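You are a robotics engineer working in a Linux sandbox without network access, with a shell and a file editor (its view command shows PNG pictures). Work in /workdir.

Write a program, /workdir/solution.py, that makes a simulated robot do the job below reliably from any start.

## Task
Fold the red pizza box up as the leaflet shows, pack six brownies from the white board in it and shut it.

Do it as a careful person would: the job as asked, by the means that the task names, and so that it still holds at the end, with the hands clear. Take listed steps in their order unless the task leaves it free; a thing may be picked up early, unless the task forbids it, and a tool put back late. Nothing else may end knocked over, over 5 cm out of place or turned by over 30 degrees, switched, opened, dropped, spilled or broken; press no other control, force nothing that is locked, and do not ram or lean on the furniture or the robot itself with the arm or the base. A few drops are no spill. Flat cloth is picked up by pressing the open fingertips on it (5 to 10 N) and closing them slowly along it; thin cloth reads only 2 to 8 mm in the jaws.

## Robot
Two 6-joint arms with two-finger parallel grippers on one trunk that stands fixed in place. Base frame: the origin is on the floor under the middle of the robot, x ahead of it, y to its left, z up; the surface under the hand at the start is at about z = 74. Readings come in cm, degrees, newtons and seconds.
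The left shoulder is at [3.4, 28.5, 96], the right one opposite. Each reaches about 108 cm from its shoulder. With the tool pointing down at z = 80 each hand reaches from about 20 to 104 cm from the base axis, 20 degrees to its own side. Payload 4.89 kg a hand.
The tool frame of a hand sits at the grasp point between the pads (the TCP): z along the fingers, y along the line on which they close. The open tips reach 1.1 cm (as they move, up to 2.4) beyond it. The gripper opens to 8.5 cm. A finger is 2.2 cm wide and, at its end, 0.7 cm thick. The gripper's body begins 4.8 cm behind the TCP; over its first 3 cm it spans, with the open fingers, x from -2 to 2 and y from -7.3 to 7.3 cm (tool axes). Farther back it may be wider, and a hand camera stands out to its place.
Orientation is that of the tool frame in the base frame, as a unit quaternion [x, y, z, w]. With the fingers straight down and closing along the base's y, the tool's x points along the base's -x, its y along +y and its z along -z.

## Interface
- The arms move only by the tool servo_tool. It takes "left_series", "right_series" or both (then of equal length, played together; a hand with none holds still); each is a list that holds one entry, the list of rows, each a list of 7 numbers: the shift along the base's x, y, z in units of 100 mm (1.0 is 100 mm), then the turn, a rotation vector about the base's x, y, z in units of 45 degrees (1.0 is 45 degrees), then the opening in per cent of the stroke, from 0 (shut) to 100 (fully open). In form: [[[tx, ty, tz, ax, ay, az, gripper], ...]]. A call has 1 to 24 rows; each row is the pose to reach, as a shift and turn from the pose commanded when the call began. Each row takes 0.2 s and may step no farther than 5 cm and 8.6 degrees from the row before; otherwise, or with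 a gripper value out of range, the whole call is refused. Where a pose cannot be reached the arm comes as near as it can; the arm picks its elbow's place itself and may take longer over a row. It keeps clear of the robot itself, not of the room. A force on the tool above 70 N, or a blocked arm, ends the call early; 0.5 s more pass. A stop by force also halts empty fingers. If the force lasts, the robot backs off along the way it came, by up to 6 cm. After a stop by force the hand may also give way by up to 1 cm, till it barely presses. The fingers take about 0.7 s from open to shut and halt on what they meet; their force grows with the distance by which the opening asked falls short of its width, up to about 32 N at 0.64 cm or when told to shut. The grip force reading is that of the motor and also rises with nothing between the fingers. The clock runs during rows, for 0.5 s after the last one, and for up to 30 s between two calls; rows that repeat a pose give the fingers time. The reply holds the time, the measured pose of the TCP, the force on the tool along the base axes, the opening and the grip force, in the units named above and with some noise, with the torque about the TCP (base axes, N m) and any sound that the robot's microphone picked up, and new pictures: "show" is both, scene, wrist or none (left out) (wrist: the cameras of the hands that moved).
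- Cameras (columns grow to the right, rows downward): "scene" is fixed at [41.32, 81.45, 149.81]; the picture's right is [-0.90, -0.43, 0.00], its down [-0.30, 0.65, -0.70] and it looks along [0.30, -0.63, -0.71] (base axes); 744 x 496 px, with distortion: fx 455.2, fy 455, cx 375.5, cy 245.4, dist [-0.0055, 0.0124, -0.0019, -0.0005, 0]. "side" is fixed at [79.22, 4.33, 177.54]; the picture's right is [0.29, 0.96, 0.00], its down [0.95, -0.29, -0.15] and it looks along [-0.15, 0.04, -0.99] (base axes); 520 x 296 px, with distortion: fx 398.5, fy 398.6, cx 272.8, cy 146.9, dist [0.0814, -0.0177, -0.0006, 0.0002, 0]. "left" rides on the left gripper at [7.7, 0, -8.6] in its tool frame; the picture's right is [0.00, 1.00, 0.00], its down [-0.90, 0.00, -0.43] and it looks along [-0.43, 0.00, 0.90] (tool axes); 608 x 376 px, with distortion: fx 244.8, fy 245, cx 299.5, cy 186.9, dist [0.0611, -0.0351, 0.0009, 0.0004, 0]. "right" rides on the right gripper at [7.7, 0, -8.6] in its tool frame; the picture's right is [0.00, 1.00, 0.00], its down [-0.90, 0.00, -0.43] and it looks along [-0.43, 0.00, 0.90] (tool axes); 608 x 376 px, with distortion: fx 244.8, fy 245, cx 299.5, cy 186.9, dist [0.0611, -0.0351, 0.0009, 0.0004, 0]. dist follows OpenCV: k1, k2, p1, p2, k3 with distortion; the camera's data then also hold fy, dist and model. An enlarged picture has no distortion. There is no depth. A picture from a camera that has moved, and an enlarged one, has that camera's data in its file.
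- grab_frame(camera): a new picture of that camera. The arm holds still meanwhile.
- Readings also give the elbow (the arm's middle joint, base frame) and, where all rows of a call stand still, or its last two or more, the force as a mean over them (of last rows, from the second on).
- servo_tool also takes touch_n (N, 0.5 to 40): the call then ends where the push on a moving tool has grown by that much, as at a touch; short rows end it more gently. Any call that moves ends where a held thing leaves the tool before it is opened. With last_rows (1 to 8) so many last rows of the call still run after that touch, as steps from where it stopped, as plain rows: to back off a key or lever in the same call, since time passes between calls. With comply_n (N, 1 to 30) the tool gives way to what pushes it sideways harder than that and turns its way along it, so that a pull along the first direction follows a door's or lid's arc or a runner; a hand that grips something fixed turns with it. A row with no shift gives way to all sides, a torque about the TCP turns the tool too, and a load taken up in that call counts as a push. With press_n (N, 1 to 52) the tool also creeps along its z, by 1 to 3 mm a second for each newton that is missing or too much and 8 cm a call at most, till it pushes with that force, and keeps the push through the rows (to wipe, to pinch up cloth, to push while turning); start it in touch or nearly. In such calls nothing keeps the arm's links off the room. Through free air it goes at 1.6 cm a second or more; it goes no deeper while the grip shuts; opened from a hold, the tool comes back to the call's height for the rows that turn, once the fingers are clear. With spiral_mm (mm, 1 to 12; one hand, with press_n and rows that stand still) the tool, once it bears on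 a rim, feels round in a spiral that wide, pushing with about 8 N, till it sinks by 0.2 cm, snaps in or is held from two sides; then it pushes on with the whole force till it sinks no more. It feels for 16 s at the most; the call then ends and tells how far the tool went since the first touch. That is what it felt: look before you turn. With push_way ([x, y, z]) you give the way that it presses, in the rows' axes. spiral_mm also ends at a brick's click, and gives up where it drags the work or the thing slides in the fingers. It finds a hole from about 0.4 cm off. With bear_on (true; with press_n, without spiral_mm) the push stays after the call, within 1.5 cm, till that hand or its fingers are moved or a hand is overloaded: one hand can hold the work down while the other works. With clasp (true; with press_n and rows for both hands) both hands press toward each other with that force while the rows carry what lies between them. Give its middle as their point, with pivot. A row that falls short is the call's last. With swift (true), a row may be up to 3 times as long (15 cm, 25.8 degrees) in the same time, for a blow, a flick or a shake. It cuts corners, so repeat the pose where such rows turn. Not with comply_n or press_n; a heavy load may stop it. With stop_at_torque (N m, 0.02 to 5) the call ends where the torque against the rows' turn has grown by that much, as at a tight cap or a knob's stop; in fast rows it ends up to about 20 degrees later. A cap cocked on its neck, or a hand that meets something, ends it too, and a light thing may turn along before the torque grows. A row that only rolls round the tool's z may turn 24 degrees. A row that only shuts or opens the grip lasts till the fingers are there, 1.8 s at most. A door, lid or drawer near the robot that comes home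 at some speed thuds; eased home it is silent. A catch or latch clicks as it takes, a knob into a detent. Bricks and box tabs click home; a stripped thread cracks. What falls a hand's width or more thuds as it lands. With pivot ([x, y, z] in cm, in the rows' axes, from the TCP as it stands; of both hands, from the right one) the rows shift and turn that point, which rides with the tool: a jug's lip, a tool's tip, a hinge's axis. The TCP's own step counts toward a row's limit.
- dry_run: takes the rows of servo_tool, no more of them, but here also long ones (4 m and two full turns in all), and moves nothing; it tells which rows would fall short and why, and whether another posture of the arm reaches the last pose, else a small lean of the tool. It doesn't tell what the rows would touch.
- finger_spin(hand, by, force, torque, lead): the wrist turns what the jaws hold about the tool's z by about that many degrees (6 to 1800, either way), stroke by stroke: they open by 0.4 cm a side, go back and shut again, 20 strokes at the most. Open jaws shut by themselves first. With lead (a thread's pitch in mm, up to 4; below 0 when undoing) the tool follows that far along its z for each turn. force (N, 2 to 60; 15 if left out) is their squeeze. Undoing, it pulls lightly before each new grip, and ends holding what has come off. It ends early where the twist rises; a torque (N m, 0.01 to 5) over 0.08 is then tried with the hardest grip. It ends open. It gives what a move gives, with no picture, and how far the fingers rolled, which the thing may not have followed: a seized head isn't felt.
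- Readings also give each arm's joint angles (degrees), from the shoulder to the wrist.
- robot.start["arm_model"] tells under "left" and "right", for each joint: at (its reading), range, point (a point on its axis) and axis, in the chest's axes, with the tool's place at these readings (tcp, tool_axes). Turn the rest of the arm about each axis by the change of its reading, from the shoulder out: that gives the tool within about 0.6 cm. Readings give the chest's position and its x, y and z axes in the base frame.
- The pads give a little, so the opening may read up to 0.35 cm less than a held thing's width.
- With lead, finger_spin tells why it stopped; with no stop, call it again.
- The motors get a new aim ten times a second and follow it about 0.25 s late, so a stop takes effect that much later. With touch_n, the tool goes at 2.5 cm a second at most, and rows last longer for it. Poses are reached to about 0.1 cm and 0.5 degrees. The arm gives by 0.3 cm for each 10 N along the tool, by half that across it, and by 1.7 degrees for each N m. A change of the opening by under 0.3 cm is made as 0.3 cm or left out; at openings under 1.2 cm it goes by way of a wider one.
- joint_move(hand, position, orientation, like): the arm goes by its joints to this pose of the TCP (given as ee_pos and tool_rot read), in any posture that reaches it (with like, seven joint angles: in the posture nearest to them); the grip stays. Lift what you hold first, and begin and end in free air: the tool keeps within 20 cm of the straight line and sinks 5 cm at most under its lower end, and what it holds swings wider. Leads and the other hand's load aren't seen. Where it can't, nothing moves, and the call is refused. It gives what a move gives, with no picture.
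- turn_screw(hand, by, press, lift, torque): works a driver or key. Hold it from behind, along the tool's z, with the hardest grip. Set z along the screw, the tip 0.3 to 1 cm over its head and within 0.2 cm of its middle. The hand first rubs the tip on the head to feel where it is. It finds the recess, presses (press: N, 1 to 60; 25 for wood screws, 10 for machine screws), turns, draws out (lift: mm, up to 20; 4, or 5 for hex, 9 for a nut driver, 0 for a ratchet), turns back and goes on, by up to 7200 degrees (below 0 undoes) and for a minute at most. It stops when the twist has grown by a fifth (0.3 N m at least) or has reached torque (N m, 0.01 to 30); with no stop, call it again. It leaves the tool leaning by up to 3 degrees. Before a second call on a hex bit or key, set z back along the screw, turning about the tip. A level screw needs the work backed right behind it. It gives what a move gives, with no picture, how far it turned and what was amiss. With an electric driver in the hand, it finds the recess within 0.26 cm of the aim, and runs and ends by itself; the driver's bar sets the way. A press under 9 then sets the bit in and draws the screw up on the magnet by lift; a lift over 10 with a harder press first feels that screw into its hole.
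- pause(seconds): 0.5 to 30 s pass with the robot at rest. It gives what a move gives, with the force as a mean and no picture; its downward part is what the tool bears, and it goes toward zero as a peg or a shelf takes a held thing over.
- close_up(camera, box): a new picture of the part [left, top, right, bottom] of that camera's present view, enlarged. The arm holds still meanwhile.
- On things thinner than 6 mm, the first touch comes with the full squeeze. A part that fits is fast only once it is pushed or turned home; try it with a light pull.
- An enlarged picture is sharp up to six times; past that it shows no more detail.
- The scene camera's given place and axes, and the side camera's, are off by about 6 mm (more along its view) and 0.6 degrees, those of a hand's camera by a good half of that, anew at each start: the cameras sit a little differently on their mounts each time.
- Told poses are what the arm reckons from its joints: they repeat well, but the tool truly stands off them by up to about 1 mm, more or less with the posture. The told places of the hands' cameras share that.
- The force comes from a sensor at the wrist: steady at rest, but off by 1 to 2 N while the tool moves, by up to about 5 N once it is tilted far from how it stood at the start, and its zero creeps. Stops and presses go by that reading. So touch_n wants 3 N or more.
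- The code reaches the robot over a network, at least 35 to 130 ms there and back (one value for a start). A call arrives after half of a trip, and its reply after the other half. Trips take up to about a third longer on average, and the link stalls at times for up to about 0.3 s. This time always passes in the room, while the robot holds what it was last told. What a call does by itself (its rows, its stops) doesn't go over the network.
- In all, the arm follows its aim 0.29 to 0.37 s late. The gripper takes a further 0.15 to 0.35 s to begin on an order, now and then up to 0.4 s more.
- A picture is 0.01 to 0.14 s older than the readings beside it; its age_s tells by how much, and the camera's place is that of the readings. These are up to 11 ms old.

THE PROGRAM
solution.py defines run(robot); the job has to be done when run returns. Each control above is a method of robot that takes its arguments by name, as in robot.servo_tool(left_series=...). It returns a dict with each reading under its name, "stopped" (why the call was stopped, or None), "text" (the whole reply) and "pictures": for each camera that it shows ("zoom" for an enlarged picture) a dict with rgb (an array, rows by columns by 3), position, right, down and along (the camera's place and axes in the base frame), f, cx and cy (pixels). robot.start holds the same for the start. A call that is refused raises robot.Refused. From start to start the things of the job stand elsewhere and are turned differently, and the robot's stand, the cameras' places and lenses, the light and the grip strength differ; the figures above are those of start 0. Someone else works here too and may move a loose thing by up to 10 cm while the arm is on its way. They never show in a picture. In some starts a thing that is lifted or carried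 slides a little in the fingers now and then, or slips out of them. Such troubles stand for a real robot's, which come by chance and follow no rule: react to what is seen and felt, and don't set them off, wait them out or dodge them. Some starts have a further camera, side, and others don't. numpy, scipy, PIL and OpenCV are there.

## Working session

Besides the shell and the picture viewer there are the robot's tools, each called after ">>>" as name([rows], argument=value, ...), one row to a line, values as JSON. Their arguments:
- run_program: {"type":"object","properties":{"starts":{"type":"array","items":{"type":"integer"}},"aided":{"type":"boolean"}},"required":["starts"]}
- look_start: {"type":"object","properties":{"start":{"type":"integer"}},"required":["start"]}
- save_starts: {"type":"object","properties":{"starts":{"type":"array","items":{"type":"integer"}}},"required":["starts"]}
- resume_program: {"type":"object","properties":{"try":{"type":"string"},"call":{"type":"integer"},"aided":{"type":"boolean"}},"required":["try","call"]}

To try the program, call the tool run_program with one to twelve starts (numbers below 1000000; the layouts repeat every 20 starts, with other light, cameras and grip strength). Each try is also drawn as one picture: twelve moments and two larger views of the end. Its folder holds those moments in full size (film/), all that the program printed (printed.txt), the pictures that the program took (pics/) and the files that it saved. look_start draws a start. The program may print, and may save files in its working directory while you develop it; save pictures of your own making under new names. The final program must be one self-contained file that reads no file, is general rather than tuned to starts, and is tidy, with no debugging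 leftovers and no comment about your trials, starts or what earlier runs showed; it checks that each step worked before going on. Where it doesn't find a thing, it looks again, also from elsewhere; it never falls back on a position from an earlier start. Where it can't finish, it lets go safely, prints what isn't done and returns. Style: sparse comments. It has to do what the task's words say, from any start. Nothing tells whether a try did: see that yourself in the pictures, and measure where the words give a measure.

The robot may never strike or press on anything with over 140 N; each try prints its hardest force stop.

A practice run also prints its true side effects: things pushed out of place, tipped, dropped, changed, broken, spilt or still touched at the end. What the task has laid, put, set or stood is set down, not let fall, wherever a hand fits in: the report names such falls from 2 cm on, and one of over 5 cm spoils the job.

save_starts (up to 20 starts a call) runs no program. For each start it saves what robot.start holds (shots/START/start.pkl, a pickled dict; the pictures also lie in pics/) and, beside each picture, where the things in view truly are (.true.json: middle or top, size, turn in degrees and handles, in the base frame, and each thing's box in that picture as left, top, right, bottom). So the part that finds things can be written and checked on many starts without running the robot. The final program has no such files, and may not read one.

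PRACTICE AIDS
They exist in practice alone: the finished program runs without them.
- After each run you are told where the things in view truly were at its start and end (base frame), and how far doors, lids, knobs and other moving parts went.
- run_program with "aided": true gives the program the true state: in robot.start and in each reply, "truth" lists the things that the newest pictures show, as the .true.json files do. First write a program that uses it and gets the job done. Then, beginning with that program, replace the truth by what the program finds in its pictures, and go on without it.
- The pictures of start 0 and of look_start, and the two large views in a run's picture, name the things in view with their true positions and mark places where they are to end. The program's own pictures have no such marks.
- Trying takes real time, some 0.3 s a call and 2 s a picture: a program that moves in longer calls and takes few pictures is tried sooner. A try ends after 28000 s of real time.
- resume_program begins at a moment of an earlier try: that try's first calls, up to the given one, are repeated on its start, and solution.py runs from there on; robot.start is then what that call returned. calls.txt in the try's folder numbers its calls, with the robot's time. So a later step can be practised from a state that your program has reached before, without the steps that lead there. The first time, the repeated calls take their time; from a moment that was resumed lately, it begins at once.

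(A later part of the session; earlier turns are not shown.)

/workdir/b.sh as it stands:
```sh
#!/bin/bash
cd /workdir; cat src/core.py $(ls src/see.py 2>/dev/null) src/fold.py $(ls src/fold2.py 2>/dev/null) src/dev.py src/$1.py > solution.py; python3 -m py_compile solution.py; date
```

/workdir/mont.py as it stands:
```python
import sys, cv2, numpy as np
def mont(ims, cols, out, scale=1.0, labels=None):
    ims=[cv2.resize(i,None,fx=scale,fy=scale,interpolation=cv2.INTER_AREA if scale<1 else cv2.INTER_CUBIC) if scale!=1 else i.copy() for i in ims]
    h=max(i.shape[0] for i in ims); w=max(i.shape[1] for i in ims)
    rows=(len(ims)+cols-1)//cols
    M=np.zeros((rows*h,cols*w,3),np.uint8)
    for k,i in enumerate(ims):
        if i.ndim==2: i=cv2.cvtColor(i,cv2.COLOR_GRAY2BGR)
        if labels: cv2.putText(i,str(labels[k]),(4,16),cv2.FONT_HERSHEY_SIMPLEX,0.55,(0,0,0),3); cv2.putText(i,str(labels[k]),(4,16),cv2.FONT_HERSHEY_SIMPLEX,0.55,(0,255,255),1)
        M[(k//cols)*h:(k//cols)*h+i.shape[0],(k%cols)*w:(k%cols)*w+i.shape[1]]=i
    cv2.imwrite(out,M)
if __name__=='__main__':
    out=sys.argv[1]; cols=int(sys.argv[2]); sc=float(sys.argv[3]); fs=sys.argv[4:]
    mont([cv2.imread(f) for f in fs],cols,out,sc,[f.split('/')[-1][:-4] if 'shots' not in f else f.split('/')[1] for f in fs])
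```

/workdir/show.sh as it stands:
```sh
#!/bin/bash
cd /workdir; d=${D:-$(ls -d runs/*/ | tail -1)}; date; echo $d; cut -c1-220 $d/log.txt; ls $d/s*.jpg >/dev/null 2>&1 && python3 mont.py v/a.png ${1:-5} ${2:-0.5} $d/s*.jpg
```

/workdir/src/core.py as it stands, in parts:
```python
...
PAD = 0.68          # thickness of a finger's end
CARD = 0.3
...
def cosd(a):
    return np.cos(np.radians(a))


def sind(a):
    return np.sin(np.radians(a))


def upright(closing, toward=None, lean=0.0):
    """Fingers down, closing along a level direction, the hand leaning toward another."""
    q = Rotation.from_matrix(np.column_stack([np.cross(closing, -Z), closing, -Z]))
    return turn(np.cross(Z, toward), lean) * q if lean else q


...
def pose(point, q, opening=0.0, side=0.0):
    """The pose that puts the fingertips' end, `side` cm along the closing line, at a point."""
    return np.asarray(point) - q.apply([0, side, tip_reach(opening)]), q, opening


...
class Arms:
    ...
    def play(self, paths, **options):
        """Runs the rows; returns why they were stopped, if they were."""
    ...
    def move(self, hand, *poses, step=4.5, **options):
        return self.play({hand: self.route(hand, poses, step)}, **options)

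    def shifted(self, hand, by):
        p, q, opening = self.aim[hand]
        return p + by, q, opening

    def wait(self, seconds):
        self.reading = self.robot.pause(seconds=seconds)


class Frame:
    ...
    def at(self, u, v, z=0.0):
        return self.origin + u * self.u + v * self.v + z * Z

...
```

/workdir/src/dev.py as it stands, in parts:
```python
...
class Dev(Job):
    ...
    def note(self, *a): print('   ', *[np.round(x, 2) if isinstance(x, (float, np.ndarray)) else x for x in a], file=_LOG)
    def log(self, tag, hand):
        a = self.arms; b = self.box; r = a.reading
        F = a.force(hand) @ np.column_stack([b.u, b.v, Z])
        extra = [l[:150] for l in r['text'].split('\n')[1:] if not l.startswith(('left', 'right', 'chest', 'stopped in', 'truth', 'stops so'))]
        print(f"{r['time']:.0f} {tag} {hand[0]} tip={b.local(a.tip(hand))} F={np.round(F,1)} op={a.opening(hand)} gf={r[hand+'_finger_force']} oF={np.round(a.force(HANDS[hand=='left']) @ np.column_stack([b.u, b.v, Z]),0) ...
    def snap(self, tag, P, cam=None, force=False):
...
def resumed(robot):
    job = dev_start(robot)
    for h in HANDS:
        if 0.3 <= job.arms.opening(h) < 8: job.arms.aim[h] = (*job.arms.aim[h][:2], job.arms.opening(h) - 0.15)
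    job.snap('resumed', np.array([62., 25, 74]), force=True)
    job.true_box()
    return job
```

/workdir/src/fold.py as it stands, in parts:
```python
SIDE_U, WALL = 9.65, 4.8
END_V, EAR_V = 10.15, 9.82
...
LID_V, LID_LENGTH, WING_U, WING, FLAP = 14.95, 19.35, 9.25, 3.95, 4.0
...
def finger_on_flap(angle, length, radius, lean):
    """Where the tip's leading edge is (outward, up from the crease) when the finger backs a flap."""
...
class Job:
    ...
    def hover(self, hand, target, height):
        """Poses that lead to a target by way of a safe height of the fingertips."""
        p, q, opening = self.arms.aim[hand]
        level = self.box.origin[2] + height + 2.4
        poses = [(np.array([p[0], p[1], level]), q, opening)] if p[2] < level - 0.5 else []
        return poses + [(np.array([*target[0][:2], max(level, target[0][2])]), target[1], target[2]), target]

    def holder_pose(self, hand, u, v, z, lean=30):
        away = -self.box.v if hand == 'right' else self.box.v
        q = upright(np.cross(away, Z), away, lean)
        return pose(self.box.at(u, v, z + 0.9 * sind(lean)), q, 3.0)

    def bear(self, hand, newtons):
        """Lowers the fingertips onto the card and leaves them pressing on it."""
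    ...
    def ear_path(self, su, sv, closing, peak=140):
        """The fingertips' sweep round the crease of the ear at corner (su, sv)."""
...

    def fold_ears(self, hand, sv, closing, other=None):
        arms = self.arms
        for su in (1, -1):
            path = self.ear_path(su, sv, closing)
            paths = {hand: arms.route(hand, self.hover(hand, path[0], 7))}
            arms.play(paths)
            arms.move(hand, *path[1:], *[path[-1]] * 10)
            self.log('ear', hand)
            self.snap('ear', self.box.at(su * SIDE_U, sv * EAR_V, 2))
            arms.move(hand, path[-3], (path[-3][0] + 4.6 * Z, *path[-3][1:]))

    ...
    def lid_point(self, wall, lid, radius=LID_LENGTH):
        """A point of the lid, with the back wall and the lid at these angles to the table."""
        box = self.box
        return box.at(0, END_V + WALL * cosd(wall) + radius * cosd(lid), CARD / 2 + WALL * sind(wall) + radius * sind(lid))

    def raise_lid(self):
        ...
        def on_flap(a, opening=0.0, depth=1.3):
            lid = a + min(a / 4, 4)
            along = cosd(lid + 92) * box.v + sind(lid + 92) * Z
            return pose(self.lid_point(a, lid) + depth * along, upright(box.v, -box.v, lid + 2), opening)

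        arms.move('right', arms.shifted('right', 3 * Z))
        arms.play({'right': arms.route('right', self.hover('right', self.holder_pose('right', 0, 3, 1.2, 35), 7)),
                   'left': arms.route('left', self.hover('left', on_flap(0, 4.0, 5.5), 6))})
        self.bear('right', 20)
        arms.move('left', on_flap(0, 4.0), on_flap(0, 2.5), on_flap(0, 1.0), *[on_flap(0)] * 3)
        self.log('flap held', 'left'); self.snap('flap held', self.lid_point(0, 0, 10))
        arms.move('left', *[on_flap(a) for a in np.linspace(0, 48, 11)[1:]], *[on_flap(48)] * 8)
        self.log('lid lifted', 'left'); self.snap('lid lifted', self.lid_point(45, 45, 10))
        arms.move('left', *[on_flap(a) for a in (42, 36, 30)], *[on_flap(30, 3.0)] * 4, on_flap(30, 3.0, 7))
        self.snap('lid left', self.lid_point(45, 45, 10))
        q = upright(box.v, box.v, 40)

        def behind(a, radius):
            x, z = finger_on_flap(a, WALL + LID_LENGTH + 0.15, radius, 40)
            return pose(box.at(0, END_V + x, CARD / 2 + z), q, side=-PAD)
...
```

>>> resume_program(try="020_start11", call=56, aided=true)

```text
start 11: the program ran to its end; ended at 260 s after 74 calls; force stops 0; side effects: cake box is still touched; cake box front is still touched; picture: runs/027_start11/film.png
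truly, at the start (base frame, cm): red pizza box middle [62.8, 26.2, 74.1], turned -5.0 degrees; brownie middle [57.7, -6.5, 76.2], turned 89.0 degrees; red pizza box inside top [62.8, 26.4, 74.3], turned -5.0 degrees; brownie middle [57.7, -14.5, 76.2], turned 86.0 degrees; brownie middle [65.7, -6.5, 76.2], turned 93.0 degrees; brownie middle [65.7, -14.5, 76.2], turned 96.0 degrees; brownie middle [73.7, -14.4, 76.2], turned 87.0 degrees; brownie middle [73.7, -6.4, 76.2], turned 94.0 degrees; skinning box front clip middle [67.0, -30.1, 74.6], turned to 0.0 degrees (shut 0.0, open 90.0); skinning box right clip middle [56.7, -37.5, 74.6], turned to 0.0 degrees (shut 0.0, open 90.0); skinning box lid middle [67.0, -37.5, 75.7], turned -180.0 degrees; red pizza box left front ear middle [49.8, 14.4, 74.1], turned to -0.0 degrees (shut 90.0, open 0.0); red pizza box left side middle [50.8, 27.1, 74.1], turned to 0.0 degrees (shut 90.0, open 0.0); skinning box back clip middle [67.0, -44.8, 74.6], turned to 0.0 degrees (shut 0.0, open 90.0); red pizza box front wall middle [61.8, 13.6, 74.1], turned to -0.0 degrees (shut 90.0, open 0.0); red pizza box wall top middle [61.6, 10.9, 74.1], turned to -0.0 degrees (shut 90.0, open 0.0)
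truly, at the end (base frame, cm): red pizza box middle [60.7, 15.2, 74.1], turned -1.0 degrees; brownie middle [57.7, -6.5, 76.2], turned 89.0 degrees; red pizza box inside top [60.7, 15.4, 74.3], turned -1.0 degrees; brownie middle [57.7, -14.5, 76.2], turned 86.0 degrees; brownie middle [65.7, -6.5, 76.2], turned 93.0 degrees; brownie middle [65.7, -14.5, 76.2], turned 96.0 degrees; brownie middle [73.7, -14.4, 76.2], turned 87.0 degrees; brownie middle [73.7, -6.4, 76.2], turned 94.0 degrees; red pizza box right side middle [70.4, 15.1, 76.6], turned to 88.6 degrees (shut 90.0, open 0.0); red pizza box left side middle [51.0, 15.3, 76.6], turned to 88.5 degrees (shut 90.0, open 0.0); red pizza box lid flap middle [61.0, 48.3, 81.0], turned to 92.4 degrees (shut 90.0, open 0.0); red pizza box inner wall middle [60.6, 5.8, 76.7], turned to 100.9 degrees (shut 90.0, open 0.0); red pizza box lid middle [61.0, 39.6, 76.7], turned to 12.9 degrees (shut 90.0, open 0.0); red pizza box wall top middle [60.6, 5.4, 79.0], turned to 78.1 degrees (shut 90.0, open 0.0); red pizza box back wall middle [60.8, 27.8, 74.2], turned to 1.6 degrees (shut 90.0, open 0.0); red pizza box right back ear middle [67.9, 25.6, 76.6], turned to 75.7 degrees (shut 90.0, open 0.0)
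truly, parts that move: skinning box front clip turns from 0 (shut) to 90 (open) degrees: 0 at the start, 0 to 0 on the way, 0 at the end; skinning box right clip turns from 0 (shut) to 90 (open) degrees: 0 at the start, 0 to 0 on the way, 0 at the end; red pizza box left front ear turns from 90 (shut) to 0 (open) degrees: -0 at the start, -0 to 93.5 on the way, 89.6 at the end; red pizza box left side turns from 90 (shut) to 0 (open) degrees: 0 at the start, 0 to 89 on the way, 88.5 at the end; skinning box back clip turns from 0 (shut) to 90 (open) degrees: 0 at the start, 0 to 0 on the way, 0 at the end; red pizza box front wall turns from 90 (shut) to 0 (open) degrees: -0 at the start, -0 to 90.6 on the way, 89.9 at the end; red pizza box wall top turns from 90 (shut) to 0 (open) degrees: -0 at the start, -0 to 83 on the way, 78.1 at the end; red pizza box back wall turns from 90 (shut) to 0 (open) degrees: 0.3 at the start, -0.2 to 18.5 on the way, 1.6 at the end
```

```bash
cd /workdir; ./show.sh 5 0.5
```

```text
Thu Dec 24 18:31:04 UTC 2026
runs/027_start11/
    [1] resumed: LB=75 RB=76 IN=30 FW=45 LS=73 RS=73 LF=75 [([63.1, 26.2, 74.1], -5.0, 0)]
    box [63.1 26.2 74. ] -4.7
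126 roll r tip=[-3.47 -7.16  7.02] F=[-2.5 -0.1 10.4] op=0.0 gf=23.1 oF=[-2.  3. 29.] 
    [2] roll: IN=59 TOP=13 LF=94 FW=88 LB=75 RB=76 RF=93 [([63.1, 26.2, 74.1], -5.0, 0)]
130 taken l tip=[ 5.08 -6.38  6.84] F=[-3.6  2.1 17.8] op=0.0 gf=23.0 oF=[-1. -1.  1.] 
    [3] taken: IN=77 TOP=7 LF=91 FW=87 RF=90 RS=76 LS=76 RB=76 [([63.1, 26.2, 74.1], -5.0, 0)]
136 roll l tip=[ 5.06 -7.49  3.19] F=[-0.9  5.  11.8] op=0.0 gf=22.6 oF=[ 0. -2. -0.] 
    [4] roll: LF=90 RF=90 IN=110 FW=89 TOP=17 RS=83 LS=83 RB=76 [([63.6, 25.6, 74.1], -9.0, 0)]
140 pinched r tip=[-4.97 -9.93  2.55] F=[ 0.  -0.5  0. ] op=2.35 gf=26.0 oF=[-0. -0. -0.] 
    [5] pinched: LF=90 RF=90 TOP=34 IN=118 FW=90 RS=86 LS=86 RB=76 [([62.6, 25.6, 74.2], -4.0, 0)]
144 touch l tip=[ 6.07 -9.64  5.27] F=[-0.3 -0.   0.2] op=0.0 gf=23.0 oF=[ 0. -0. -1.] stopped in row 4 (left hand): the force on the tool changed 
145 pressed l tip=[ 6.06 -9.66  5.15] F=[-12.4   1.5  44.2] op=0.0 gf=23.1 oF=[ 3. -0. -3.] 
    
146 pressed l tip=[ 6.11 -9.63  5.01] F=[-13.4   3.   47.5] op=0.0 gf=22.7 oF=[ 3. -0. -3.] 
    
148 pressed l tip=[ 6.12 -9.6   4.95] F=[-12.6   3.7  51.2] op=0.0 gf=22.9 oF=[ 4. -0. -4.]  heard: click, click
    {'left_joint angles', 'left_elbow', 'text', 'left_finger_force', 'right_ee_pos', 'right_mean force', 'chest axes', 'stopped', 'pictures', 'right_elbow', 'right_opening', 'right_force', 'right_torque', 'left_mean forc
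    [6] pressed: LF=90 RF=90 TOP=83 IN=98 FW=90 RS=89 LS=89 RB=76 [([62.9, 26.1, 74.3], -5.0, 1)]
    [7] dragged: TOP=81 LF=90 IN=98 FW=90 RB=76 LS=89 RF=90 [([60.8, 15.4, 74.1], 0.0, 0)]
    box [60.8 15.4 74. ] -0.23
164 bear r tip=[-0.02 18.02  0.77] F=[-3.2  3.9 38.2] op=3.12 gf=4.1 oF=[-1.  0.  0.] 
166 table l tip=[-15.05  22.51  -0.17] F=[0.3 0.2 0.9] op=0.0 gf=24.6 oF=[-3.  4. 37.] 
168 edge l tip=[-13.43  22.55  -0.2 ] F=[-14.7   1.6   2.9] op=0.0 gf=24.6 oF=[ 2.  4. 36.] 
171 risen l tip=[-12.46  22.51   1.65] F=[-14.2   0.9   2.8] op=0.0 gf=24.8 oF=[ 5.  2. 36.] 
    felt -0.97 -0.67
178 peak l tip=[-6.42 22.53  1.25] F=[-3.7 -1.6  5.5] op=0.0 gf=25.0 oF=[ 4.  2. 37.] 
    [8] peak: LW=157 LB=75 RB=75 LS=89 [([61.0, 15.2, 74.2], -1.0, 0)]
    [9] wing: LW=91 LB=75 RB=75 LS=89 [([61.0, 15.2, 74.2], -1.0, 0)]
189 table l tip=[14.99 22.58 -0.1 ] F=[1.3 0.2 2. ] op=0.0 gf=25.0 oF=[ 3.  1. 37.] stopped in row 6 (left hand): the force on the tool changed 
191 edge l tip=[13.9  22.62  0.06] F=[14.5  0.7  0.6] op=0.0 gf=24.2 oF=[-2. -1. 38.] 
193 risen l tip=[12.97 22.68  2.03] F=[13.3  3.1  1.2] op=0.0 gf=24.8 oF=[-4. -2. 39.] 
    felt -0.23 -0.2
199 peak l tip=[ 7.3  22.58  1.4 ] F=[ 2.4 -0.4  5.4] op=0.0 gf=25.3 oF=[-4. -2. 38.] 
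    [10] peak: RW=152 LB=75 RB=75 LW=91 LS=89 [([60.8, 15.2, 74.2], -1.0, 0)]
    [11] wing: RW=88 LB=75 RB=75 LW=91 LS=89 [([60.8, 15.2, 74.2], -1.0, 0)]
212 table l tip=[-0.01 40.13 -0.09] F=[ 0.1 -0.6  1.5] op=0.0 gf=25.0 oF=[-3. -2. 38.] stopped in row 6 (left hand): the force on the tool changed 
214 edge l tip=[ 0.04 38.44  0.01] F=[-0.9 17.7  0.9] op=0.0 gf=24.8 oF=[-4. -2. 38.] 
217 risen l tip=[ 0.06 37.57  2.09] F=[-2.2 13.7  5.1] op=0.0 gf=24.8 oF=[-3. -3. 39.] 
    felt -0.7 -0.81
223 peak l tip=[ 0.06 31.68  1.11] F=[-1.3  3.   2.8] op=0.0 gf=25.0 oF=[-3. -3. 38.] 
    [12] peak: lid flap=159 LB=75 RB=75 LW=91 RW=88 LS=89 [([60.8, 15.1, 74.2], -1.0, 0)]
    [13] wing: lid flap=92 LB=75 RB=75 LW=91 RW=88 LS=89 [([60.8, 15.1, 74.2], -1.0, 0)]
    box [60.8 15.1 74. ] -0.81
236 bear r tip=[0.01 2.95 0.89] F=[-0.3  3.5 19.1] op=2.88 gf=0.6 oF=[0. 0. 1.] 
239 flap held l tip=[-0.01 34.26  1.55] F=[0.1 0.4 1.8] op=0.29 gf=27.7 oF=[ 0.  4. 19.] 
    [14] flap held: lid flap=92 RS=89 LS=89 IN=98 RB=75 LB=75 [([60.7, 15.2, 74.1], -1.0, 0)]
243 lid lifted l tip=[-0.04 23.98 19.5 ] F=[ 3.4 -3.6 -7. ] op=0.29 gf=27.8 oF=[-1.  4. 20.] 
    [15] lid lifted: lid flap=85 RS=88 LS=88 LID=38 IN=101 BW=18 RB=77 LB=77 [([60.7, 15.3, 74.4], 0.0, 2)]
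    [16] lid left: RS=88 LS=88 IN=101 RB=76 LB=76 FW=90 RF=90 [([60.7, 15.2, 74.1], -1.0, 0)]
250 behind l tip=[-0.03 32.39  4.35] F=[-1.   2.4  0.6] op=0.0 gf=26.7 oF=[-3.  1. 19.] 
    [17] behind: lid flap=129 RS=88 LS=88 LID=7 IN=101 RB=76 LB=76 [([60.7, 15.2, 74.1], -1.0, 0)]
254 lid up l tip=[-0.01  9.8  13.72] F=[ 0.1 -0.3 -0.2] op=0.0 gf=26.6 oF=[-2.  1. 19.] 
    [18] lid up: RS=88 LS=88 IN=101 BW=2 RB=76 LB=76 FW=90 RF=90 [([60.7, 15.2, 74.1], -1.0, 0)]
    [19] lid rest: RS=88 LS=88 lid flap=92 IN=101 LID=13 BW=2 RB=76 FW=90 [([60.7, 15.2, 74.1], -1.0, 0)]
```

```bash
cd /workdir; grep -n "" runs/027_start11/calls.txt | sed -n '108,120p'; python3 - <<'E'
s=open('src/fold.py').read()
s=s.replace('''    def fold_ears(self, hand, sv, closing, other=None):
        arms = self.arms
        for su in (1, -1):
            path = self.ear_path(su, sv, closing)''','''    def fold_ears(self, hand, sv, closing, peak):
        arms = self.arms
        for su in (1, -1):
            path = self.ear_path(su, sv, closing, peak)''')
s+='''
    def shut_lid(self):
        arms, box = self.arms, self.box

        def behind(a, radius=11):
            lean = np.interp(a, [60, 150], [40, 12])
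            if a < 90:
                x, z = finger_on_flap(a, WALL + LID_LENGTH, WALL + radius, lean)
            else:
                x, z = finger_on_flap(a, LID_LENGTH, radius, lean) + [0, WALL]
            return pose(box.at(0, END_V + x, CARD / 2 + z), upright(box.v, box.v, lean), side=-PAD)

        arms.move('left', *[behind(a) for a in np.linspace(45, 125, 13)])
        self.log('lid over', 'left'); self.snap('lid over', self.lid_point(90, 125, 8))
        q = upright(box.v, -box.v, 30)
        arms.move('right', self.holder_pose('right', 0, -4, 7, 35), pose(box.at(0, -14, 7), q), pose(box.at(0, -12.5, 2), q), pose(box.at(0, -10.5, 2), q, side=PAD))
        for part in ((132, 140, 146), (152, 158), (162, 166), (170, 174), (177, 180)):
            arms.move('left', *[behind(a) for a in part])
            self.log('lid down', 'left'); self.snap('lid down', self.lid_point(90, 170, 10))
        arms.play({'left': [arms.aim['left']] * 10}, press_n=25, push_way=[0, 0, -1])
        self.log('lid pressed', 'left'); self.snap('lid pressed', self.lid_point(90, 170, 10))
        arms.move('left', arms.shifted('left', 12 * Z), step=1.0)
        self.log('lid free', 'left'); self.snap('lid free', self.lid_point(90, 170, 10))
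'''
open('src/fold.py','w').write(s)
E
cat > src/m2.py <<'E'

def run(robot):
    job = resumed(robot); job.cam = 'scene'; job.half = 22
    arms, box = job.arms, job.box
    try:
        arms.move('right', arms.shifted('right', 3 * Z))
        arms.move('right', *job.hover('right', job.holder_pose('right', 0, -3, 1.2, 35), 7))
        job.bear('right', 20)
        for su in (1, -1):
            path = job.ear_path(su, 1, box.u, 170)
            arms.move('left', *job.hover('left', path[3], 7))
            arms.move('left', *path[4:], *[path[-1]] * 16)
            job.log('ear', 'left'); job.snap('ear', box.at(su * SIDE_U, EAR_V, 2))
            arms.move('left', path[-3], (path[-3][0] + 4.6 * Z, *path[-3][1:]))
        job.raise_lid()
        job.shut_lid()
    except Failed as e:
        job.note('FAILED', str(e)); job.snap('failed', job.box.at(0, 0))
E
./b.sh m2
```

```text
108:108 219.2 s servo_tool
109:109 222.6 s servo_tool
110:110 227.2 s pause
111:111 227.3 s close_up
112:112 229.2 s servo_tool
113:113 229.3 s close_up
114:114 230.4 s servo_tool
115:115 232.8 s servo_tool
116:116 234.0 s servo_tool
117:117 235.9 s servo_tool
118:118 238.7 s servo_tool
119:119 238.8 s close_up
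120:120 243.1 s servo_tool
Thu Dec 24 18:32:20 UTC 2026
```

>>> resume_program(try="027_start11", call=112, aided=true)

```text
start 11: the program ran to its end; ended at 309 s after 48 calls; force stops 0; side effects: none; picture: runs/028_start11/film.png
truly, at the start (base frame, cm): red pizza box middle [62.8, 26.2, 74.1], turned -5.0 degrees; brownie middle [57.7, -6.5, 76.2], turned 89.0 degrees; red pizza box inside top [62.8, 26.4, 74.3], turned -5.0 degrees; brownie middle [57.7, -14.5, 76.2], turned 86.0 degrees; brownie middle [65.7, -6.5, 76.2], turned 93.0 degrees; brownie middle [65.7, -14.5, 76.2], turned 96.0 degrees; brownie middle [73.7, -14.4, 76.2], turned 87.0 degrees; brownie middle [73.7, -6.4, 76.2], turned 94.0 degrees; skinning box front clip middle [67.0, -30.1, 74.6], turned to 0.0 degrees (shut 0.0, open 90.0); skinning box right clip middle [56.7, -37.5, 74.6], turned to 0.0 degrees (shut 0.0, open 90.0); skinning box lid middle [67.0, -37.5, 75.7], turned -180.0 degrees; red pizza box left front ear middle [49.8, 14.4, 74.1], turned to -0.0 degrees (shut 90.0, open 0.0); red pizza box left side middle [50.8, 27.1, 74.1], turned to 0.0 degrees (shut 90.0, open 0.0); skinning box back clip middle [67.0, -44.8, 74.6], turned to 0.0 degrees (shut 0.0, open 90.0); red pizza box front wall middle [61.8, 13.6, 74.1], turned to -0.0 degrees (shut 90.0, open 0.0); red pizza box wall top middle [61.6, 10.9, 74.1], turned to -0.0 degrees (shut 90.0, open 0.0)
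truly, at the end (base frame, cm): red pizza box middle [60.6, 14.8, 74.1], turned -1.0 degrees; brownie middle [57.7, -6.5, 76.2], turned 89.0 degrees; red pizza box inside top [60.6, 15.0, 74.3], turned -1.0 degrees; brownie middle [57.7, -14.5, 76.2], turned 86.0 degrees; brownie middle [65.7, -6.5, 76.2], turned 93.0 degrees; brownie middle [65.7, -14.5, 76.2], turned 96.0 degrees; brownie middle [73.7, -14.4, 76.2], turned 87.0 degrees; brownie middle [73.7, -6.4, 76.2], turned 94.0 degrees; red pizza box front wall middle [60.4, 4.6, 76.6], turned to 89.5 degrees (shut 90.0, open 0.0); red pizza box inner wall middle [60.4, 5.4, 76.7], turned to 98.1 degrees (shut 90.0, open 0.0); red pizza box wall top middle [60.4, 5.0, 79.0], turned to 80.9 degrees (shut 90.0, open 0.0); red pizza box right front ear middle [67.2, 4.9, 76.6], turned to 89.6 degrees (shut 90.0, open 0.0); red pizza box left front ear middle [53.7, 5.1, 76.6], turned to 89.6 degrees (shut 90.0, open 0.0); white board middle [65.7, -10.5, 74.5], turned -89.0 degrees; red pizza box right side middle [70.3, 14.7, 76.6], turned to 88.7 degrees (shut 90.0, open 0.0); red pizza box left side middle [50.9, 15.0, 76.6], turned to 88.7 degrees (shut 90.0, open 0.0)
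truly, parts that move: skinning box front clip turns from 0 (shut) to 90 (open) degrees: 0 at the start, 0 to 0 on the way, 0 at the end; skinning box right clip turns from 0 (shut) to 90 (open) degrees: 0 at the start, 0 to 0 on the way, 0 at the end; red pizza box left front ear turns from 90 (shut) to 0 (open) degrees: -0 at the start, -0 to 93.5 on the way, 89.6 at the end; red pizza box left side turns from 90 (shut) to 0 (open) degrees: 0 at the start, 0 to 89 on the way, 88.7 at the end; skinning box back clip turns from 0 (shut) to 90 (open) degrees: 0 at the start, 0 to 0 on the way, 0 at the end; red pizza box front wall turns from 90 (shut) to 0 (open) degrees: -0 at the start, -0 to 90.6 on the way, 89.5 at the end; red pizza box wall top turns from 90 (shut) to 0 (open) degrees: -0 at the start, -0 to 83 on the way, 80.9 at the end; red pizza box back wall turns from 90 (shut) to 0 (open) degrees: 0.3 at the start, -0.2 to 42.8 on the way, 13.2 at the end
```

```bash
cd /workdir; ./show.sh 5 0.5
```

```text
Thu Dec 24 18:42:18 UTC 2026
runs/028_start11/
    [1] resumed: lid flap=92 LB=75 RB=75 LW=91 RW=88 LS=89 [([60.8, 15.1, 74.2], -1.0, 0)]
    box [60.8 15.1 74. ] -0.81
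236 bear r tip=[ 0.04 -3.01  0.9 ] F=[-1.5  1.8 19.5] op=2.92 gf=1.2 oF=[-0. -0.  1.] 
246 ear l tip=[7.77 6.39 2.42] F=[-4.5  2.9  2.1] op=0.0 gf=24.9 oF=[ 0.  1. 19.] 
    [2] ear: RB=172 IN=98 FW=90 TOP=81 RS=89 RF=90 LF=90 LS=89 [([60.8, 15.0, 74.1], -1.0, 0)]
255 ear l tip=[-7.88  6.38  2.57] F=[ 4.4  1.8 -0.3] op=0.0 gf=24.2 oF=[-1. -1. 20.] 
    [3] ear: LB=172 IN=98 FW=90 TOP=81 LS=89 RF=90 LF=90 RS=89 [([60.7, 15.0, 74.1], -1.0, 0)]
264 bear r tip=[-0.    2.94  0.89] F=[ 0.3  0.  20.4] op=2.88 gf=0.3 oF=[0. 0. 1.] 
267 flap held l tip=[-0.02 34.12  1.47] F=[-1.6 -5.1  0.8] op=0.29 gf=27.6 oF=[ 0.  1. 20.] 
    [4] flap held: lid flap=91 RS=89 LS=89 RB=98 LB=98 IN=98 [([60.7, 15.0, 74.1], -1.0, 0)]
271 lid lifted l tip=[-0.07 24.13 19.58] F=[ 3.8 -2.  -3.1] op=0.29 gf=28.2 oF=[ 0.  5. 21.] 
    [5] lid lifted: lid flap=90 RS=89 LS=89 BW=43 LID=10 RB=98 LB=98 IN=98 [([60.7, 15.0, 74.2], -1.0, 0)]
    [6] lid left: RS=89 LS=89 RB=98 LB=98 BW=8 IN=98 TOP=81 FW=90 [([60.7, 15.0, 74.1], -1.0, 0)]
279 behind l tip=[ 0.   32.39  4.24] F=[-0.8  1.4  0.5] op=0.0 gf=26.9 oF=[-0.  3. 20.] 
    [7] behind: lid flap=126 RS=89 LS=89 RB=98 LB=98 LID=-4 BW=7 IN=98 [([60.7, 15.0, 74.1], -1.0, 0)]
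283 lid up l tip=[-0.02  9.89 13.58] F=[-0.3 -0.  -0.4] op=0.0 gf=26.5 oF=[-1.  2. 20.] 
    [8] lid up: RS=89 LS=89 RB=98 LB=98 BW=13 IN=98 TOP=81 FW=90 [([60.7, 15.0, 74.1], -1.0, 0)]
    [9] lid rest: lid flap=92 RS=89 LS=89 LID=-1 RB=98 LB=98 BW=13 IN=98 [([60.7, 15.0, 74.1], -1.0, 0)]
292 lid over l tip=[ 0.05  4.63 13.77] F=[-0.1  0.7  0.1] op=0.0 gf=26.2 oF=[-1.  2. 21.] 
    [10] lid over: RS=89 LS=89 RB=98 LB=98 BW=13 IN=98 TOP=81 FW=90 [([60.7, 15.0, 74.1], -1.0, 0)]
298 lid down l tip=[-0.02  1.82 10.97] F=[0.1 0.1 0.1] op=0.0 gf=27.0 oF=[-2. -1.  1.] 
    [11] lid down: FW=90 IN=98 TOP=81 RF=90 LF=90 RB=98 RS=89 [([60.6, 14.8, 74.1], -1.0, 0)]
299 lid down l tip=[0.05 0.76 8.98] F=[-0.4  0.5  0.5] op=0.0 gf=26.0 oF=[-2. -1.  0.] 
    [12] lid down: FW=90 IN=98 TOP=81 RF=90 LF=90 RS=89 LS=89 RB=98 [([60.6, 14.8, 74.1], -1.0, 0)]
300 lid down l tip=[0.02 0.23 7.58] F=[0.3 0.3 0.7] op=0.0 gf=26.4 oF=[-1. -1.  1.] 
    [13] lid down: FW=90 IN=98 TOP=81 RF=90 LF=90 RS=89 LS=89 RB=98 [([60.6, 14.8, 74.1], -1.0, 0)]
301 lid down l tip=[-0.   -0.06  6.04] F=[-0.1 -0.2  0.1] op=0.0 gf=26.3 oF=[-1. -1.  1.] 
    [14] lid down: FW=90 IN=98 TOP=81 RF=90 LF=90 RS=89 LS=89 RB=98 [([60.6, 14.8, 74.1], -1.0, 0)]
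303 lid down l tip=[ 0.07 -0.14  4.88] F=[-0.2 -0.   0. ] op=0.0 gf=26.6 oF=[-1. -1.  1.] 
    [15] lid down: FW=90 IN=98 TOP=81 RF=90 LF=90 RS=89 LS=89 RB=98 [([60.6, 14.8, 74.1], -1.0, 0)]
306 lid pressed l tip=[ 0.04 -0.13  0.15] F=[-6.2  1.6 25.1] op=0.0 gf=26.4 oF=[-1. -1.  1.] 
    [16] lid pressed: FW=90 IN=98 TOP=81 RF=90 LF=90 RS=89 LS=89 RB=98 [([60.6, 14.8, 74.1], -1.0, 0)]
309 lid free l tip=[ 0.   -0.13 11.2 ] F=[-0.1  0.4 -0.2] op=0.0 gf=26.7 oF=[-1. -1.  1.] 
    [17] lid free: FW=90 IN=98 TOP=81 RF=90 LF=90 RS=89 LS=89 [([60.6, 14.8, 74.1], -1.0, 0)]
```

View /workdir/v/a.png

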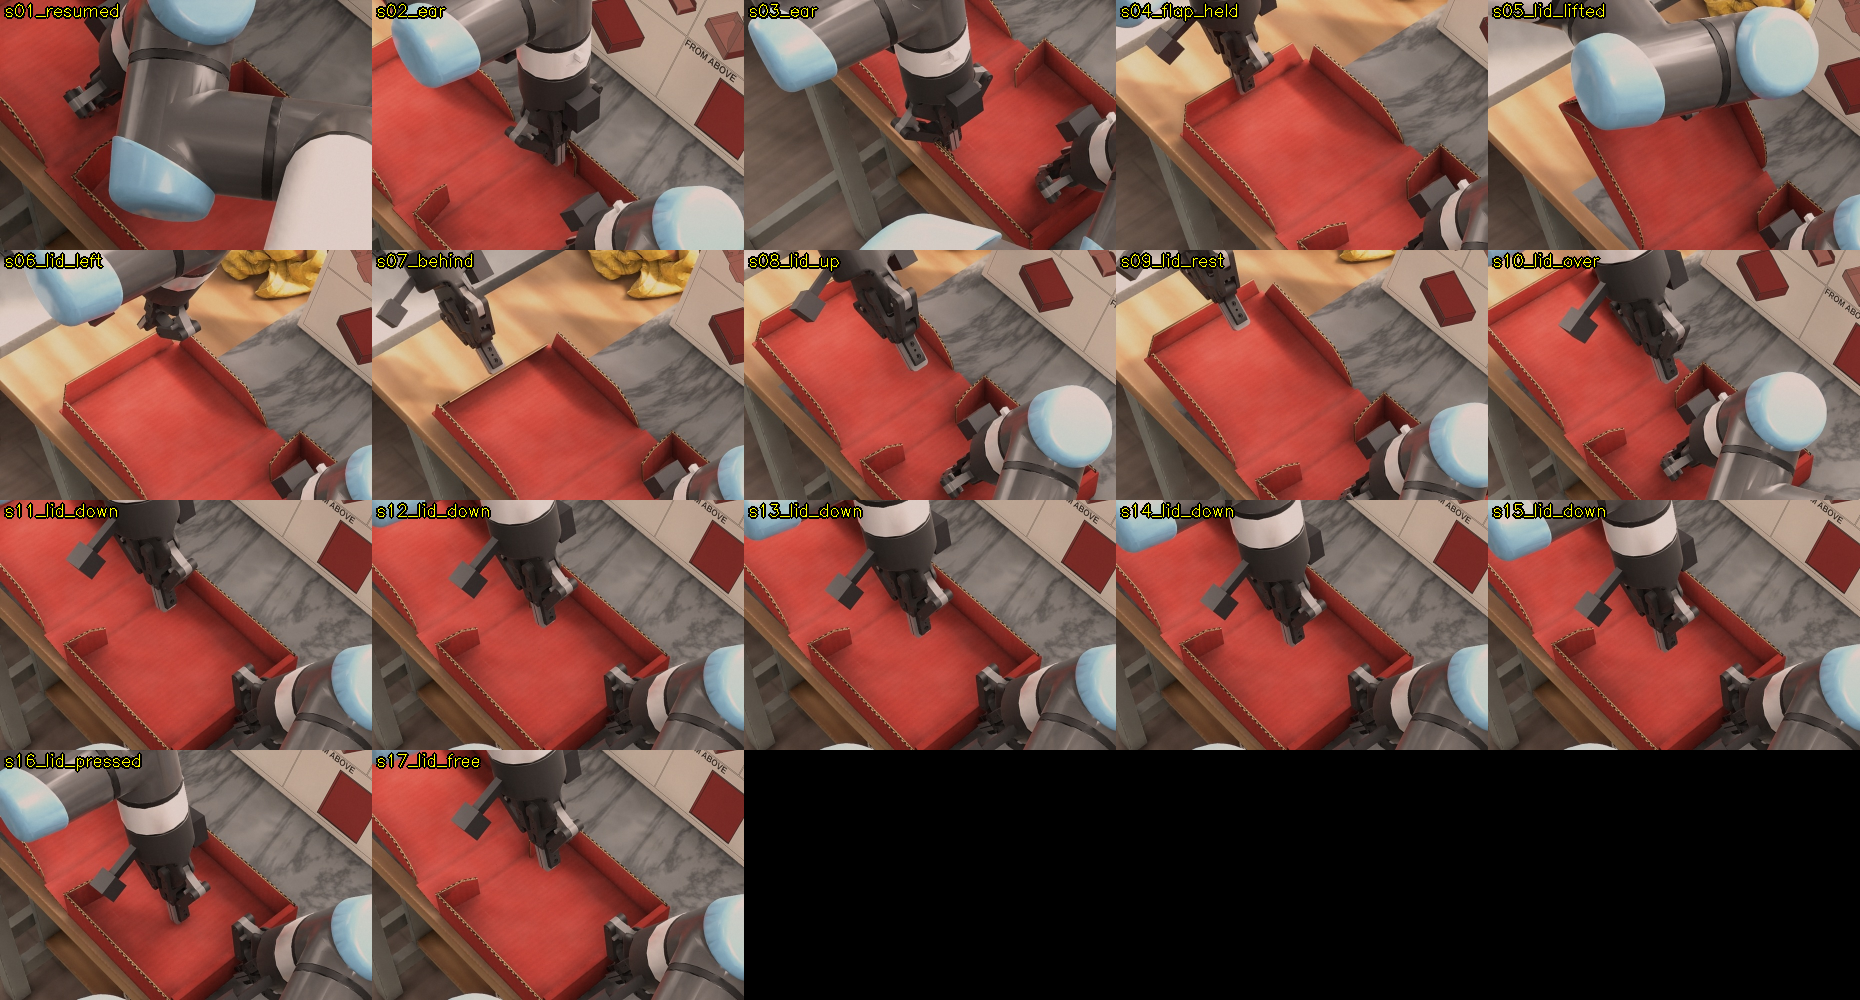

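```bash
cd /workdir; sed -n '122,134p' runs/028_start11/calls.txt; python3 - <<'E'
s=open('src/fold.py').read()
i=s.index("        arms.move('left', *[on_flap(a) for a in np.linspace(0, 48, 11)[1:]]")
j=s.index("        self.log('lid over', 'left')")
s=s[:i]+'''        arms.move('left', *[on_flap(a) for a in np.linspace(0, 55, 10)[1:]], *[on_flap(55)] * 15)
        self.log('lid lifted', 'left'); self.snap('lid lifted', self.lid_point(45, 45, 10))
        arms.move('left', *[on_flap(a) for a in np.linspace(49, 22, 5)], *[on_flap(22, 3.0)] * 4, on_flap(22, 3.0, 7))
        self.snap('lid left', self.lid_point(45, 45, 10))
        self.get_behind_lid()
        self.log('behind', 'left'); self.snap('behind', self.lid_point(45, 45, 10))
        arms.move('left', *[self.behind_lid(a) for a in np.linspace(6, 96, 14)])
        self.log('lid up', 'left'); self.snap('lid up', self.lid_point(90, 90, 5))
        arms.wait(3)
        arms.move('left', *[self.behind_lid(a) for a in np.linspace(85, 30, 6)])
        self.snap('lid rest', self.lid_point(60, 60, 5))

    def behind_lid(self, angle, radius=None):
        """The left fingertips against the lid's outer face, when it stands at this angle to the table."""
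        box = self.box
        q = upright(-box.u, box.v, np.interp(angle, [40, 170], [50, 8]))
        point = self.lid_point(min(angle, 90), angle, radius or np.interp(angle, [20, 85], [16.5, 11]))
        point = point + CARD / 2 * (sind(angle) * box.v - cosd(angle) * Z)
        return pose(point - q.apply([1.1, 0, 0]), q)

    def get_behind_lid(self):
        box, low = self.box, self.behind_lid(6)
        self.arms.move('left', (low[0] + 7 * box.v + 17 * Z, *low[1:]), (low[0] + 7 * box.v + Z, *low[1:]), low)

    def shut_lid(self):
        arms, box = self.arms, self.box
        behind = self.behind_lid
        arms.move('left', *[behind(a) for a in np.linspace(30, 125, 13)])
'''+s[j:]
open('src/fold.py','w').write(s)
E
cat > src/m2.py <<'E'

def run(robot):
    job = resumed(robot); job.cam = 'scene'; job.half = 22
    arms, box = job.arms, job.box
    try:
        job.raise_lid()
        job.shut_lid()
    except Failed as e:
        job.note('FAILED', str(e)); job.snap('failed', job.box.at(0, 0))
E
./b.sh m2; python3 - <<'E'
import sys; sys.path.insert(0,'/workdir/src')
from core import *
q=upright(-X,Y,50); print(q.apply(np.eye(3)))
E
```

```text
122 247.1 s servo_tool
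123 249.8 s servo_tool
124 255.3 s servo_tool
125 255.4 s close_up
126 256.7 s servo_tool
127 257.6 s servo_tool
128 260.7 s servo_tool
129 261.9 s servo_tool
130 263.8 s servo_tool
131 266.7 s servo_tool
132 266.8 s close_up
133 271.2 s servo_tool
134 271.3 s close_up
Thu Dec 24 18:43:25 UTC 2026
[[ 0.         -0.64278761  0.76604444]
 [-1.          0.          0.        ]
 [ 0.         -0.76604444 -0.64278761]]
```

>>> resume_program(try="028_start11", call=126, aided=true)

```text
start 11: the program ran to its end; ended at 312 s after 36 calls; force stops 1, the hardest at 82 N; side effects: cake box lid is still touched; cake box roll is still touched; picture: runs/029_start11/film.png
truly, at the start (base frame, cm): red pizza box middle [62.8, 26.2, 74.1], turned -5.0 degrees; brownie middle [57.7, -6.5, 76.2], turned 89.0 degrees; red pizza box inside top [62.8, 26.4, 74.3], turned -5.0 degrees; brownie middle [57.7, -14.5, 76.2], turned 86.0 degrees; brownie middle [65.7, -6.5, 76.2], turned 93.0 degrees; brownie middle [65.7, -14.5, 76.2], turned 96.0 degrees; brownie middle [73.7, -14.4, 76.2], turned 87.0 degrees; brownie middle [73.7, -6.4, 76.2], turned 94.0 degrees; skinning box front clip middle [67.0, -30.1, 74.6], turned to 0.0 degrees (shut 0.0, open 90.0); skinning box right clip middle [56.7, -37.5, 74.6], turned to 0.0 degrees (shut 0.0, open 90.0); skinning box lid middle [67.0, -37.5, 75.7], turned -180.0 degrees; red pizza box left front ear middle [49.8, 14.4, 74.1], turned to -0.0 degrees (shut 90.0, open 0.0); red pizza box left side middle [50.8, 27.1, 74.1], turned to 0.0 degrees (shut 90.0, open 0.0); skinning box back clip middle [67.0, -44.8, 74.6], turned to 0.0 degrees (shut 0.0, open 90.0); red pizza box front wall middle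 [61.8, 13.6, 74.1], turned to -0.0 degrees (shut 90.0, open 0.0); red pizza box wall top middle [61.6, 10.9, 74.1], turned to -0.0 degrees (shut 90.0, open 0.0)
truly, at the end (base frame, cm): red pizza box middle [60.9, 9.6, 74.1], turned 0.0 degrees; brownie middle [57.7, -6.5, 76.2], turned 89.0 degrees; red pizza box inside top [60.9, 9.7, 74.3], turned 0.0 degrees; brownie middle [57.7, -14.5, 76.2], turned 86.0 degrees; brownie middle [65.7, -6.5, 76.2], turned 93.0 degrees; brownie middle [65.7, -14.5, 76.2], turned 96.0 degrees; brownie middle [73.7, -14.4, 76.2], turned 87.0 degrees; brownie middle [73.7, -6.4, 76.2], turned 94.0 degrees; red pizza box wall top middle [60.8, -0.2, 79.0], turned to 86.0 degrees (shut 90.0, open 0.0); red pizza box inner wall middle [60.8, 0.1, 76.6], turned to 93.1 degrees (shut 90.0, open 0.0); red pizza box front wall middle [60.8, -0.6, 76.6], turned to 90.0 degrees (shut 90.0, open 0.0); red pizza box lid flap middle [60.9, 11.6, 95.9], turned to 88.3 degrees (shut 90.0, open 0.0); red pizza box left front ear middle [54.1, -0.2, 76.6], turned to 89.6 degrees (shut 90.0, open 0.0); red pizza box lid middle [61.0, 17.2, 87.7], turned to 36.5 degrees (shut 90.0, open 0.0); red pizza box left side middle [51.2, 9.6, 76.6], turned to 89.1 degrees (shut 90.0, open 0.0); red pizza box right side middle [70.6, 9.5, 76.6], turned to 89.1 degrees (shut 90.0, open 0.0)
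truly, parts that move: skinning box front clip turns from 0 (shut) to 90 (open) degrees: 0 at the start, 0 to 0 on the way, 0 at the end; skinning box right clip turns from 0 (shut) to 90 (open) degrees: 0 at the start, 0 to 0 on the way, 0 at the end; red pizza box left front ear turns from 90 (shut) to 0 (open) degrees: -0 at the start, -0 to 89.6 on the way, 89.6 at the end; red pizza box left side turns from 90 (shut) to 0 (open) degrees: 0 at the start, 0 to 89.1 on the way, 89.1 at the end; skinning box back clip turns from 0 (shut) to 90 (open) degrees: 0 at the start, 0 to 0 on the way, 0 at the end; red pizza box front wall turns from 90 (shut) to 0 (open) degrees: -0 at the start, -0 to 90.7 on the way, 90 at the end; red pizza box wall top turns from 90 (shut) to 0 (open) degrees: -0 at the start, -0 to 86.7 on the way, 86 at the end; red pizza box back wall turns from 90 (shut) to 0 (open) degrees: -0.2 at the start, -0.2 to 91.4 on the way, 91.2 at the end
```

```bash
cd /workdir; ./show.sh 5 0.5
```

```text
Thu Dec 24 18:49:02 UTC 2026
runs/029_start11/
    [1] resumed: IN=98 FW=90 TOP=81 LB=99 RS=89 LS=89 RB=98 LW=91 [([60.7, 15.0, 74.1], -1.0, 0)]
    box [60.7 15.  74. ] -0.68
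265 bear r tip=[0.02 2.88 0.89] F=[-0.4  3.7 20.7] op=3.0 gf=0.4 oF=[0. 0. 1.] 
267 flap held l tip=[-0.05 34.23  1.51] F=[0.1 0.  0.5] op=0.32 gf=27.6 oF=[ 1.  2. 19.] 
    [2] flap held: lid flap=92 RS=89 LS=89 RB=98 LB=98 IN=98 TOP=81 [([60.7, 15.0, 74.1], -1.0, 0)]
273 lid lifted l tip=[-0.04 21.57 21.25] F=[ 4.  -1.6 -3.1] op=0.32 gf=28.1 oF=[-1.  3. 19.] 
    [3] lid lifted: lid flap=90 RS=89 LS=89 BW=51 LID=10 RB=98 LB=98 IN=98 TOP=81 [([60.7, 15.0, 74.2], -1.0, 0)]
    [4] lid left: RS=89 LS=89 RB=98 LB=98 IN=98 BW=15 TOP=81 FW=90 lid flap=92 [([60.7, 15.0, 74.1], -1.0, 0)]
282 behind l tip=[-0.05 32.01  1.31] F=[-0.4 -0.2 -0.1] op=0.0 gf=27.1 oF=[-2. -0. 20.] 
    [5] behind: lid flap=92 LID=-2 RS=89 LS=89 RB=98 LB=98 IN=98 BW=15 TOP=81 [([60.7, 15.0, 74.1], -1.0, 0)]
286 lid up l tip=[-0.05 10.1  15.3 ] F=[-0.3  0.8 -0.8] op=0.0 gf=22.9 oF=[-3. -2. 20.] 
    [6] lid up: LID=10 lid flap=92 BW=87 RS=89 LS=89 LW=91 RW=88 RB=98 LB=98 [([60.7, 15.0, 74.1], -1.0, 0)]
    [7] lid rest: lid flap=92 RS=89 LS=89 RB=98 LB=98 BW=33 IN=98 TOP=81 [([60.7, 15.0, 74.1], -1.0, 0)]
295 lid over l tip=[-0.03  5.07 13.59] F=[-0.7  1.4  0.5] op=0.0 gf=23.0 oF=[-3. -6. 20.] 
    [8] lid over: LID=33 BW=91 lid flap=92 RS=89 LS=89 LW=91 RW=88 RB=99 LB=98 [([60.7, 14.9, 74.1], -1.0, 0)]
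300 lid down l tip=[-0.09  2.19 10.93] F=[-0.6  1.7  1.1] op=0.0 gf=23.2 oF=[ -0. -11.  27.] 
    [9] lid down: TOP=86 IN=93 LID=29 FW=91 LW=91 RW=88 BW=91 lid flap=92 LS=89 [([60.7, 9.6, 74.1], 0.0, 0)]
302 lid down l tip=[0.01 1.15 8.99] F=[-0.1  0.9  2.1] op=0.0 gf=22.8 oF=[ -1. -12.  27.] 
    [10] lid down: TOP=86 IN=93 FW=91 LID=47 BW=91 LW=91 RW=88 RB=98 LB=98 [([60.7, 9.6, 74.1], 0.0, 0)]
303 lid down l tip=[-0.02  0.92  8.56] F=[-6.4 11.1 27.2] op=0.0 gf=22.8 oF=[  1. -11.  26.] 
    [11] lid down: TOP=87 IN=93 FW=91 LID=51 BW=91 lid flap=91 LW=91 RW=88 RB=101 [([60.7, 9.6, 74.1], 0.0, 0)]
304 lid down l tip=[0.   0.86 8.54] F=[-12.5  20.3  59.1] op=0.0 gf=22.6 oF=[  3. -12.  25.] 
    [12] lid down: TOP=87 IN=93 FW=90 LID=50 BW=91 lid flap=90 LW=91 RW=88 RB=112 [([60.7, 9.6, 74.1], 0.0, 0)]
305 lid down l tip=[0.18 0.92 8.6 ] F=[-0.9  2.5  6.7] op=0.0 gf=23.1 oF=[-3. -4.  5.] stopped in row 2 (left hand): the force on the tool passed its limit at 82 N (the readings are from after the stop); the commanded po
    [13] lid down: TOP=86 IN=93 FW=90 LID=51 BW=91 lid flap=89 LW=91 RW=88 LB=109 [([60.9, 9.6, 74.1], 0.0, 0)]
308 lid pressed l tip=[0.24 0.96 8.47] F=[-3.7  5.  23.7] op=0.0 gf=23.2 oF=[-1. -4.  4.] 
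    [14] lid pressed: TOP=86 IN=93 FW=89 LID=51 BW=91 lid flap=88 LW=91 RW=88 RB=109 [([60.9, 9.6, 74.1], 0.0, 0)]
312 lid free l tip=[ 0.16  0.86 19.55] F=[ 0.2 -0.1  0. ] op=0.0 gf=26.0 oF=[-1. -3.  5.] 
    [15] lid free: TOP=86 IN=93 FW=90 lid flap=88 LID=36 LS=89 RS=89 LW=91 RW=88 [([60.9, 9.6, 74.1], 0.0, 0)]
```

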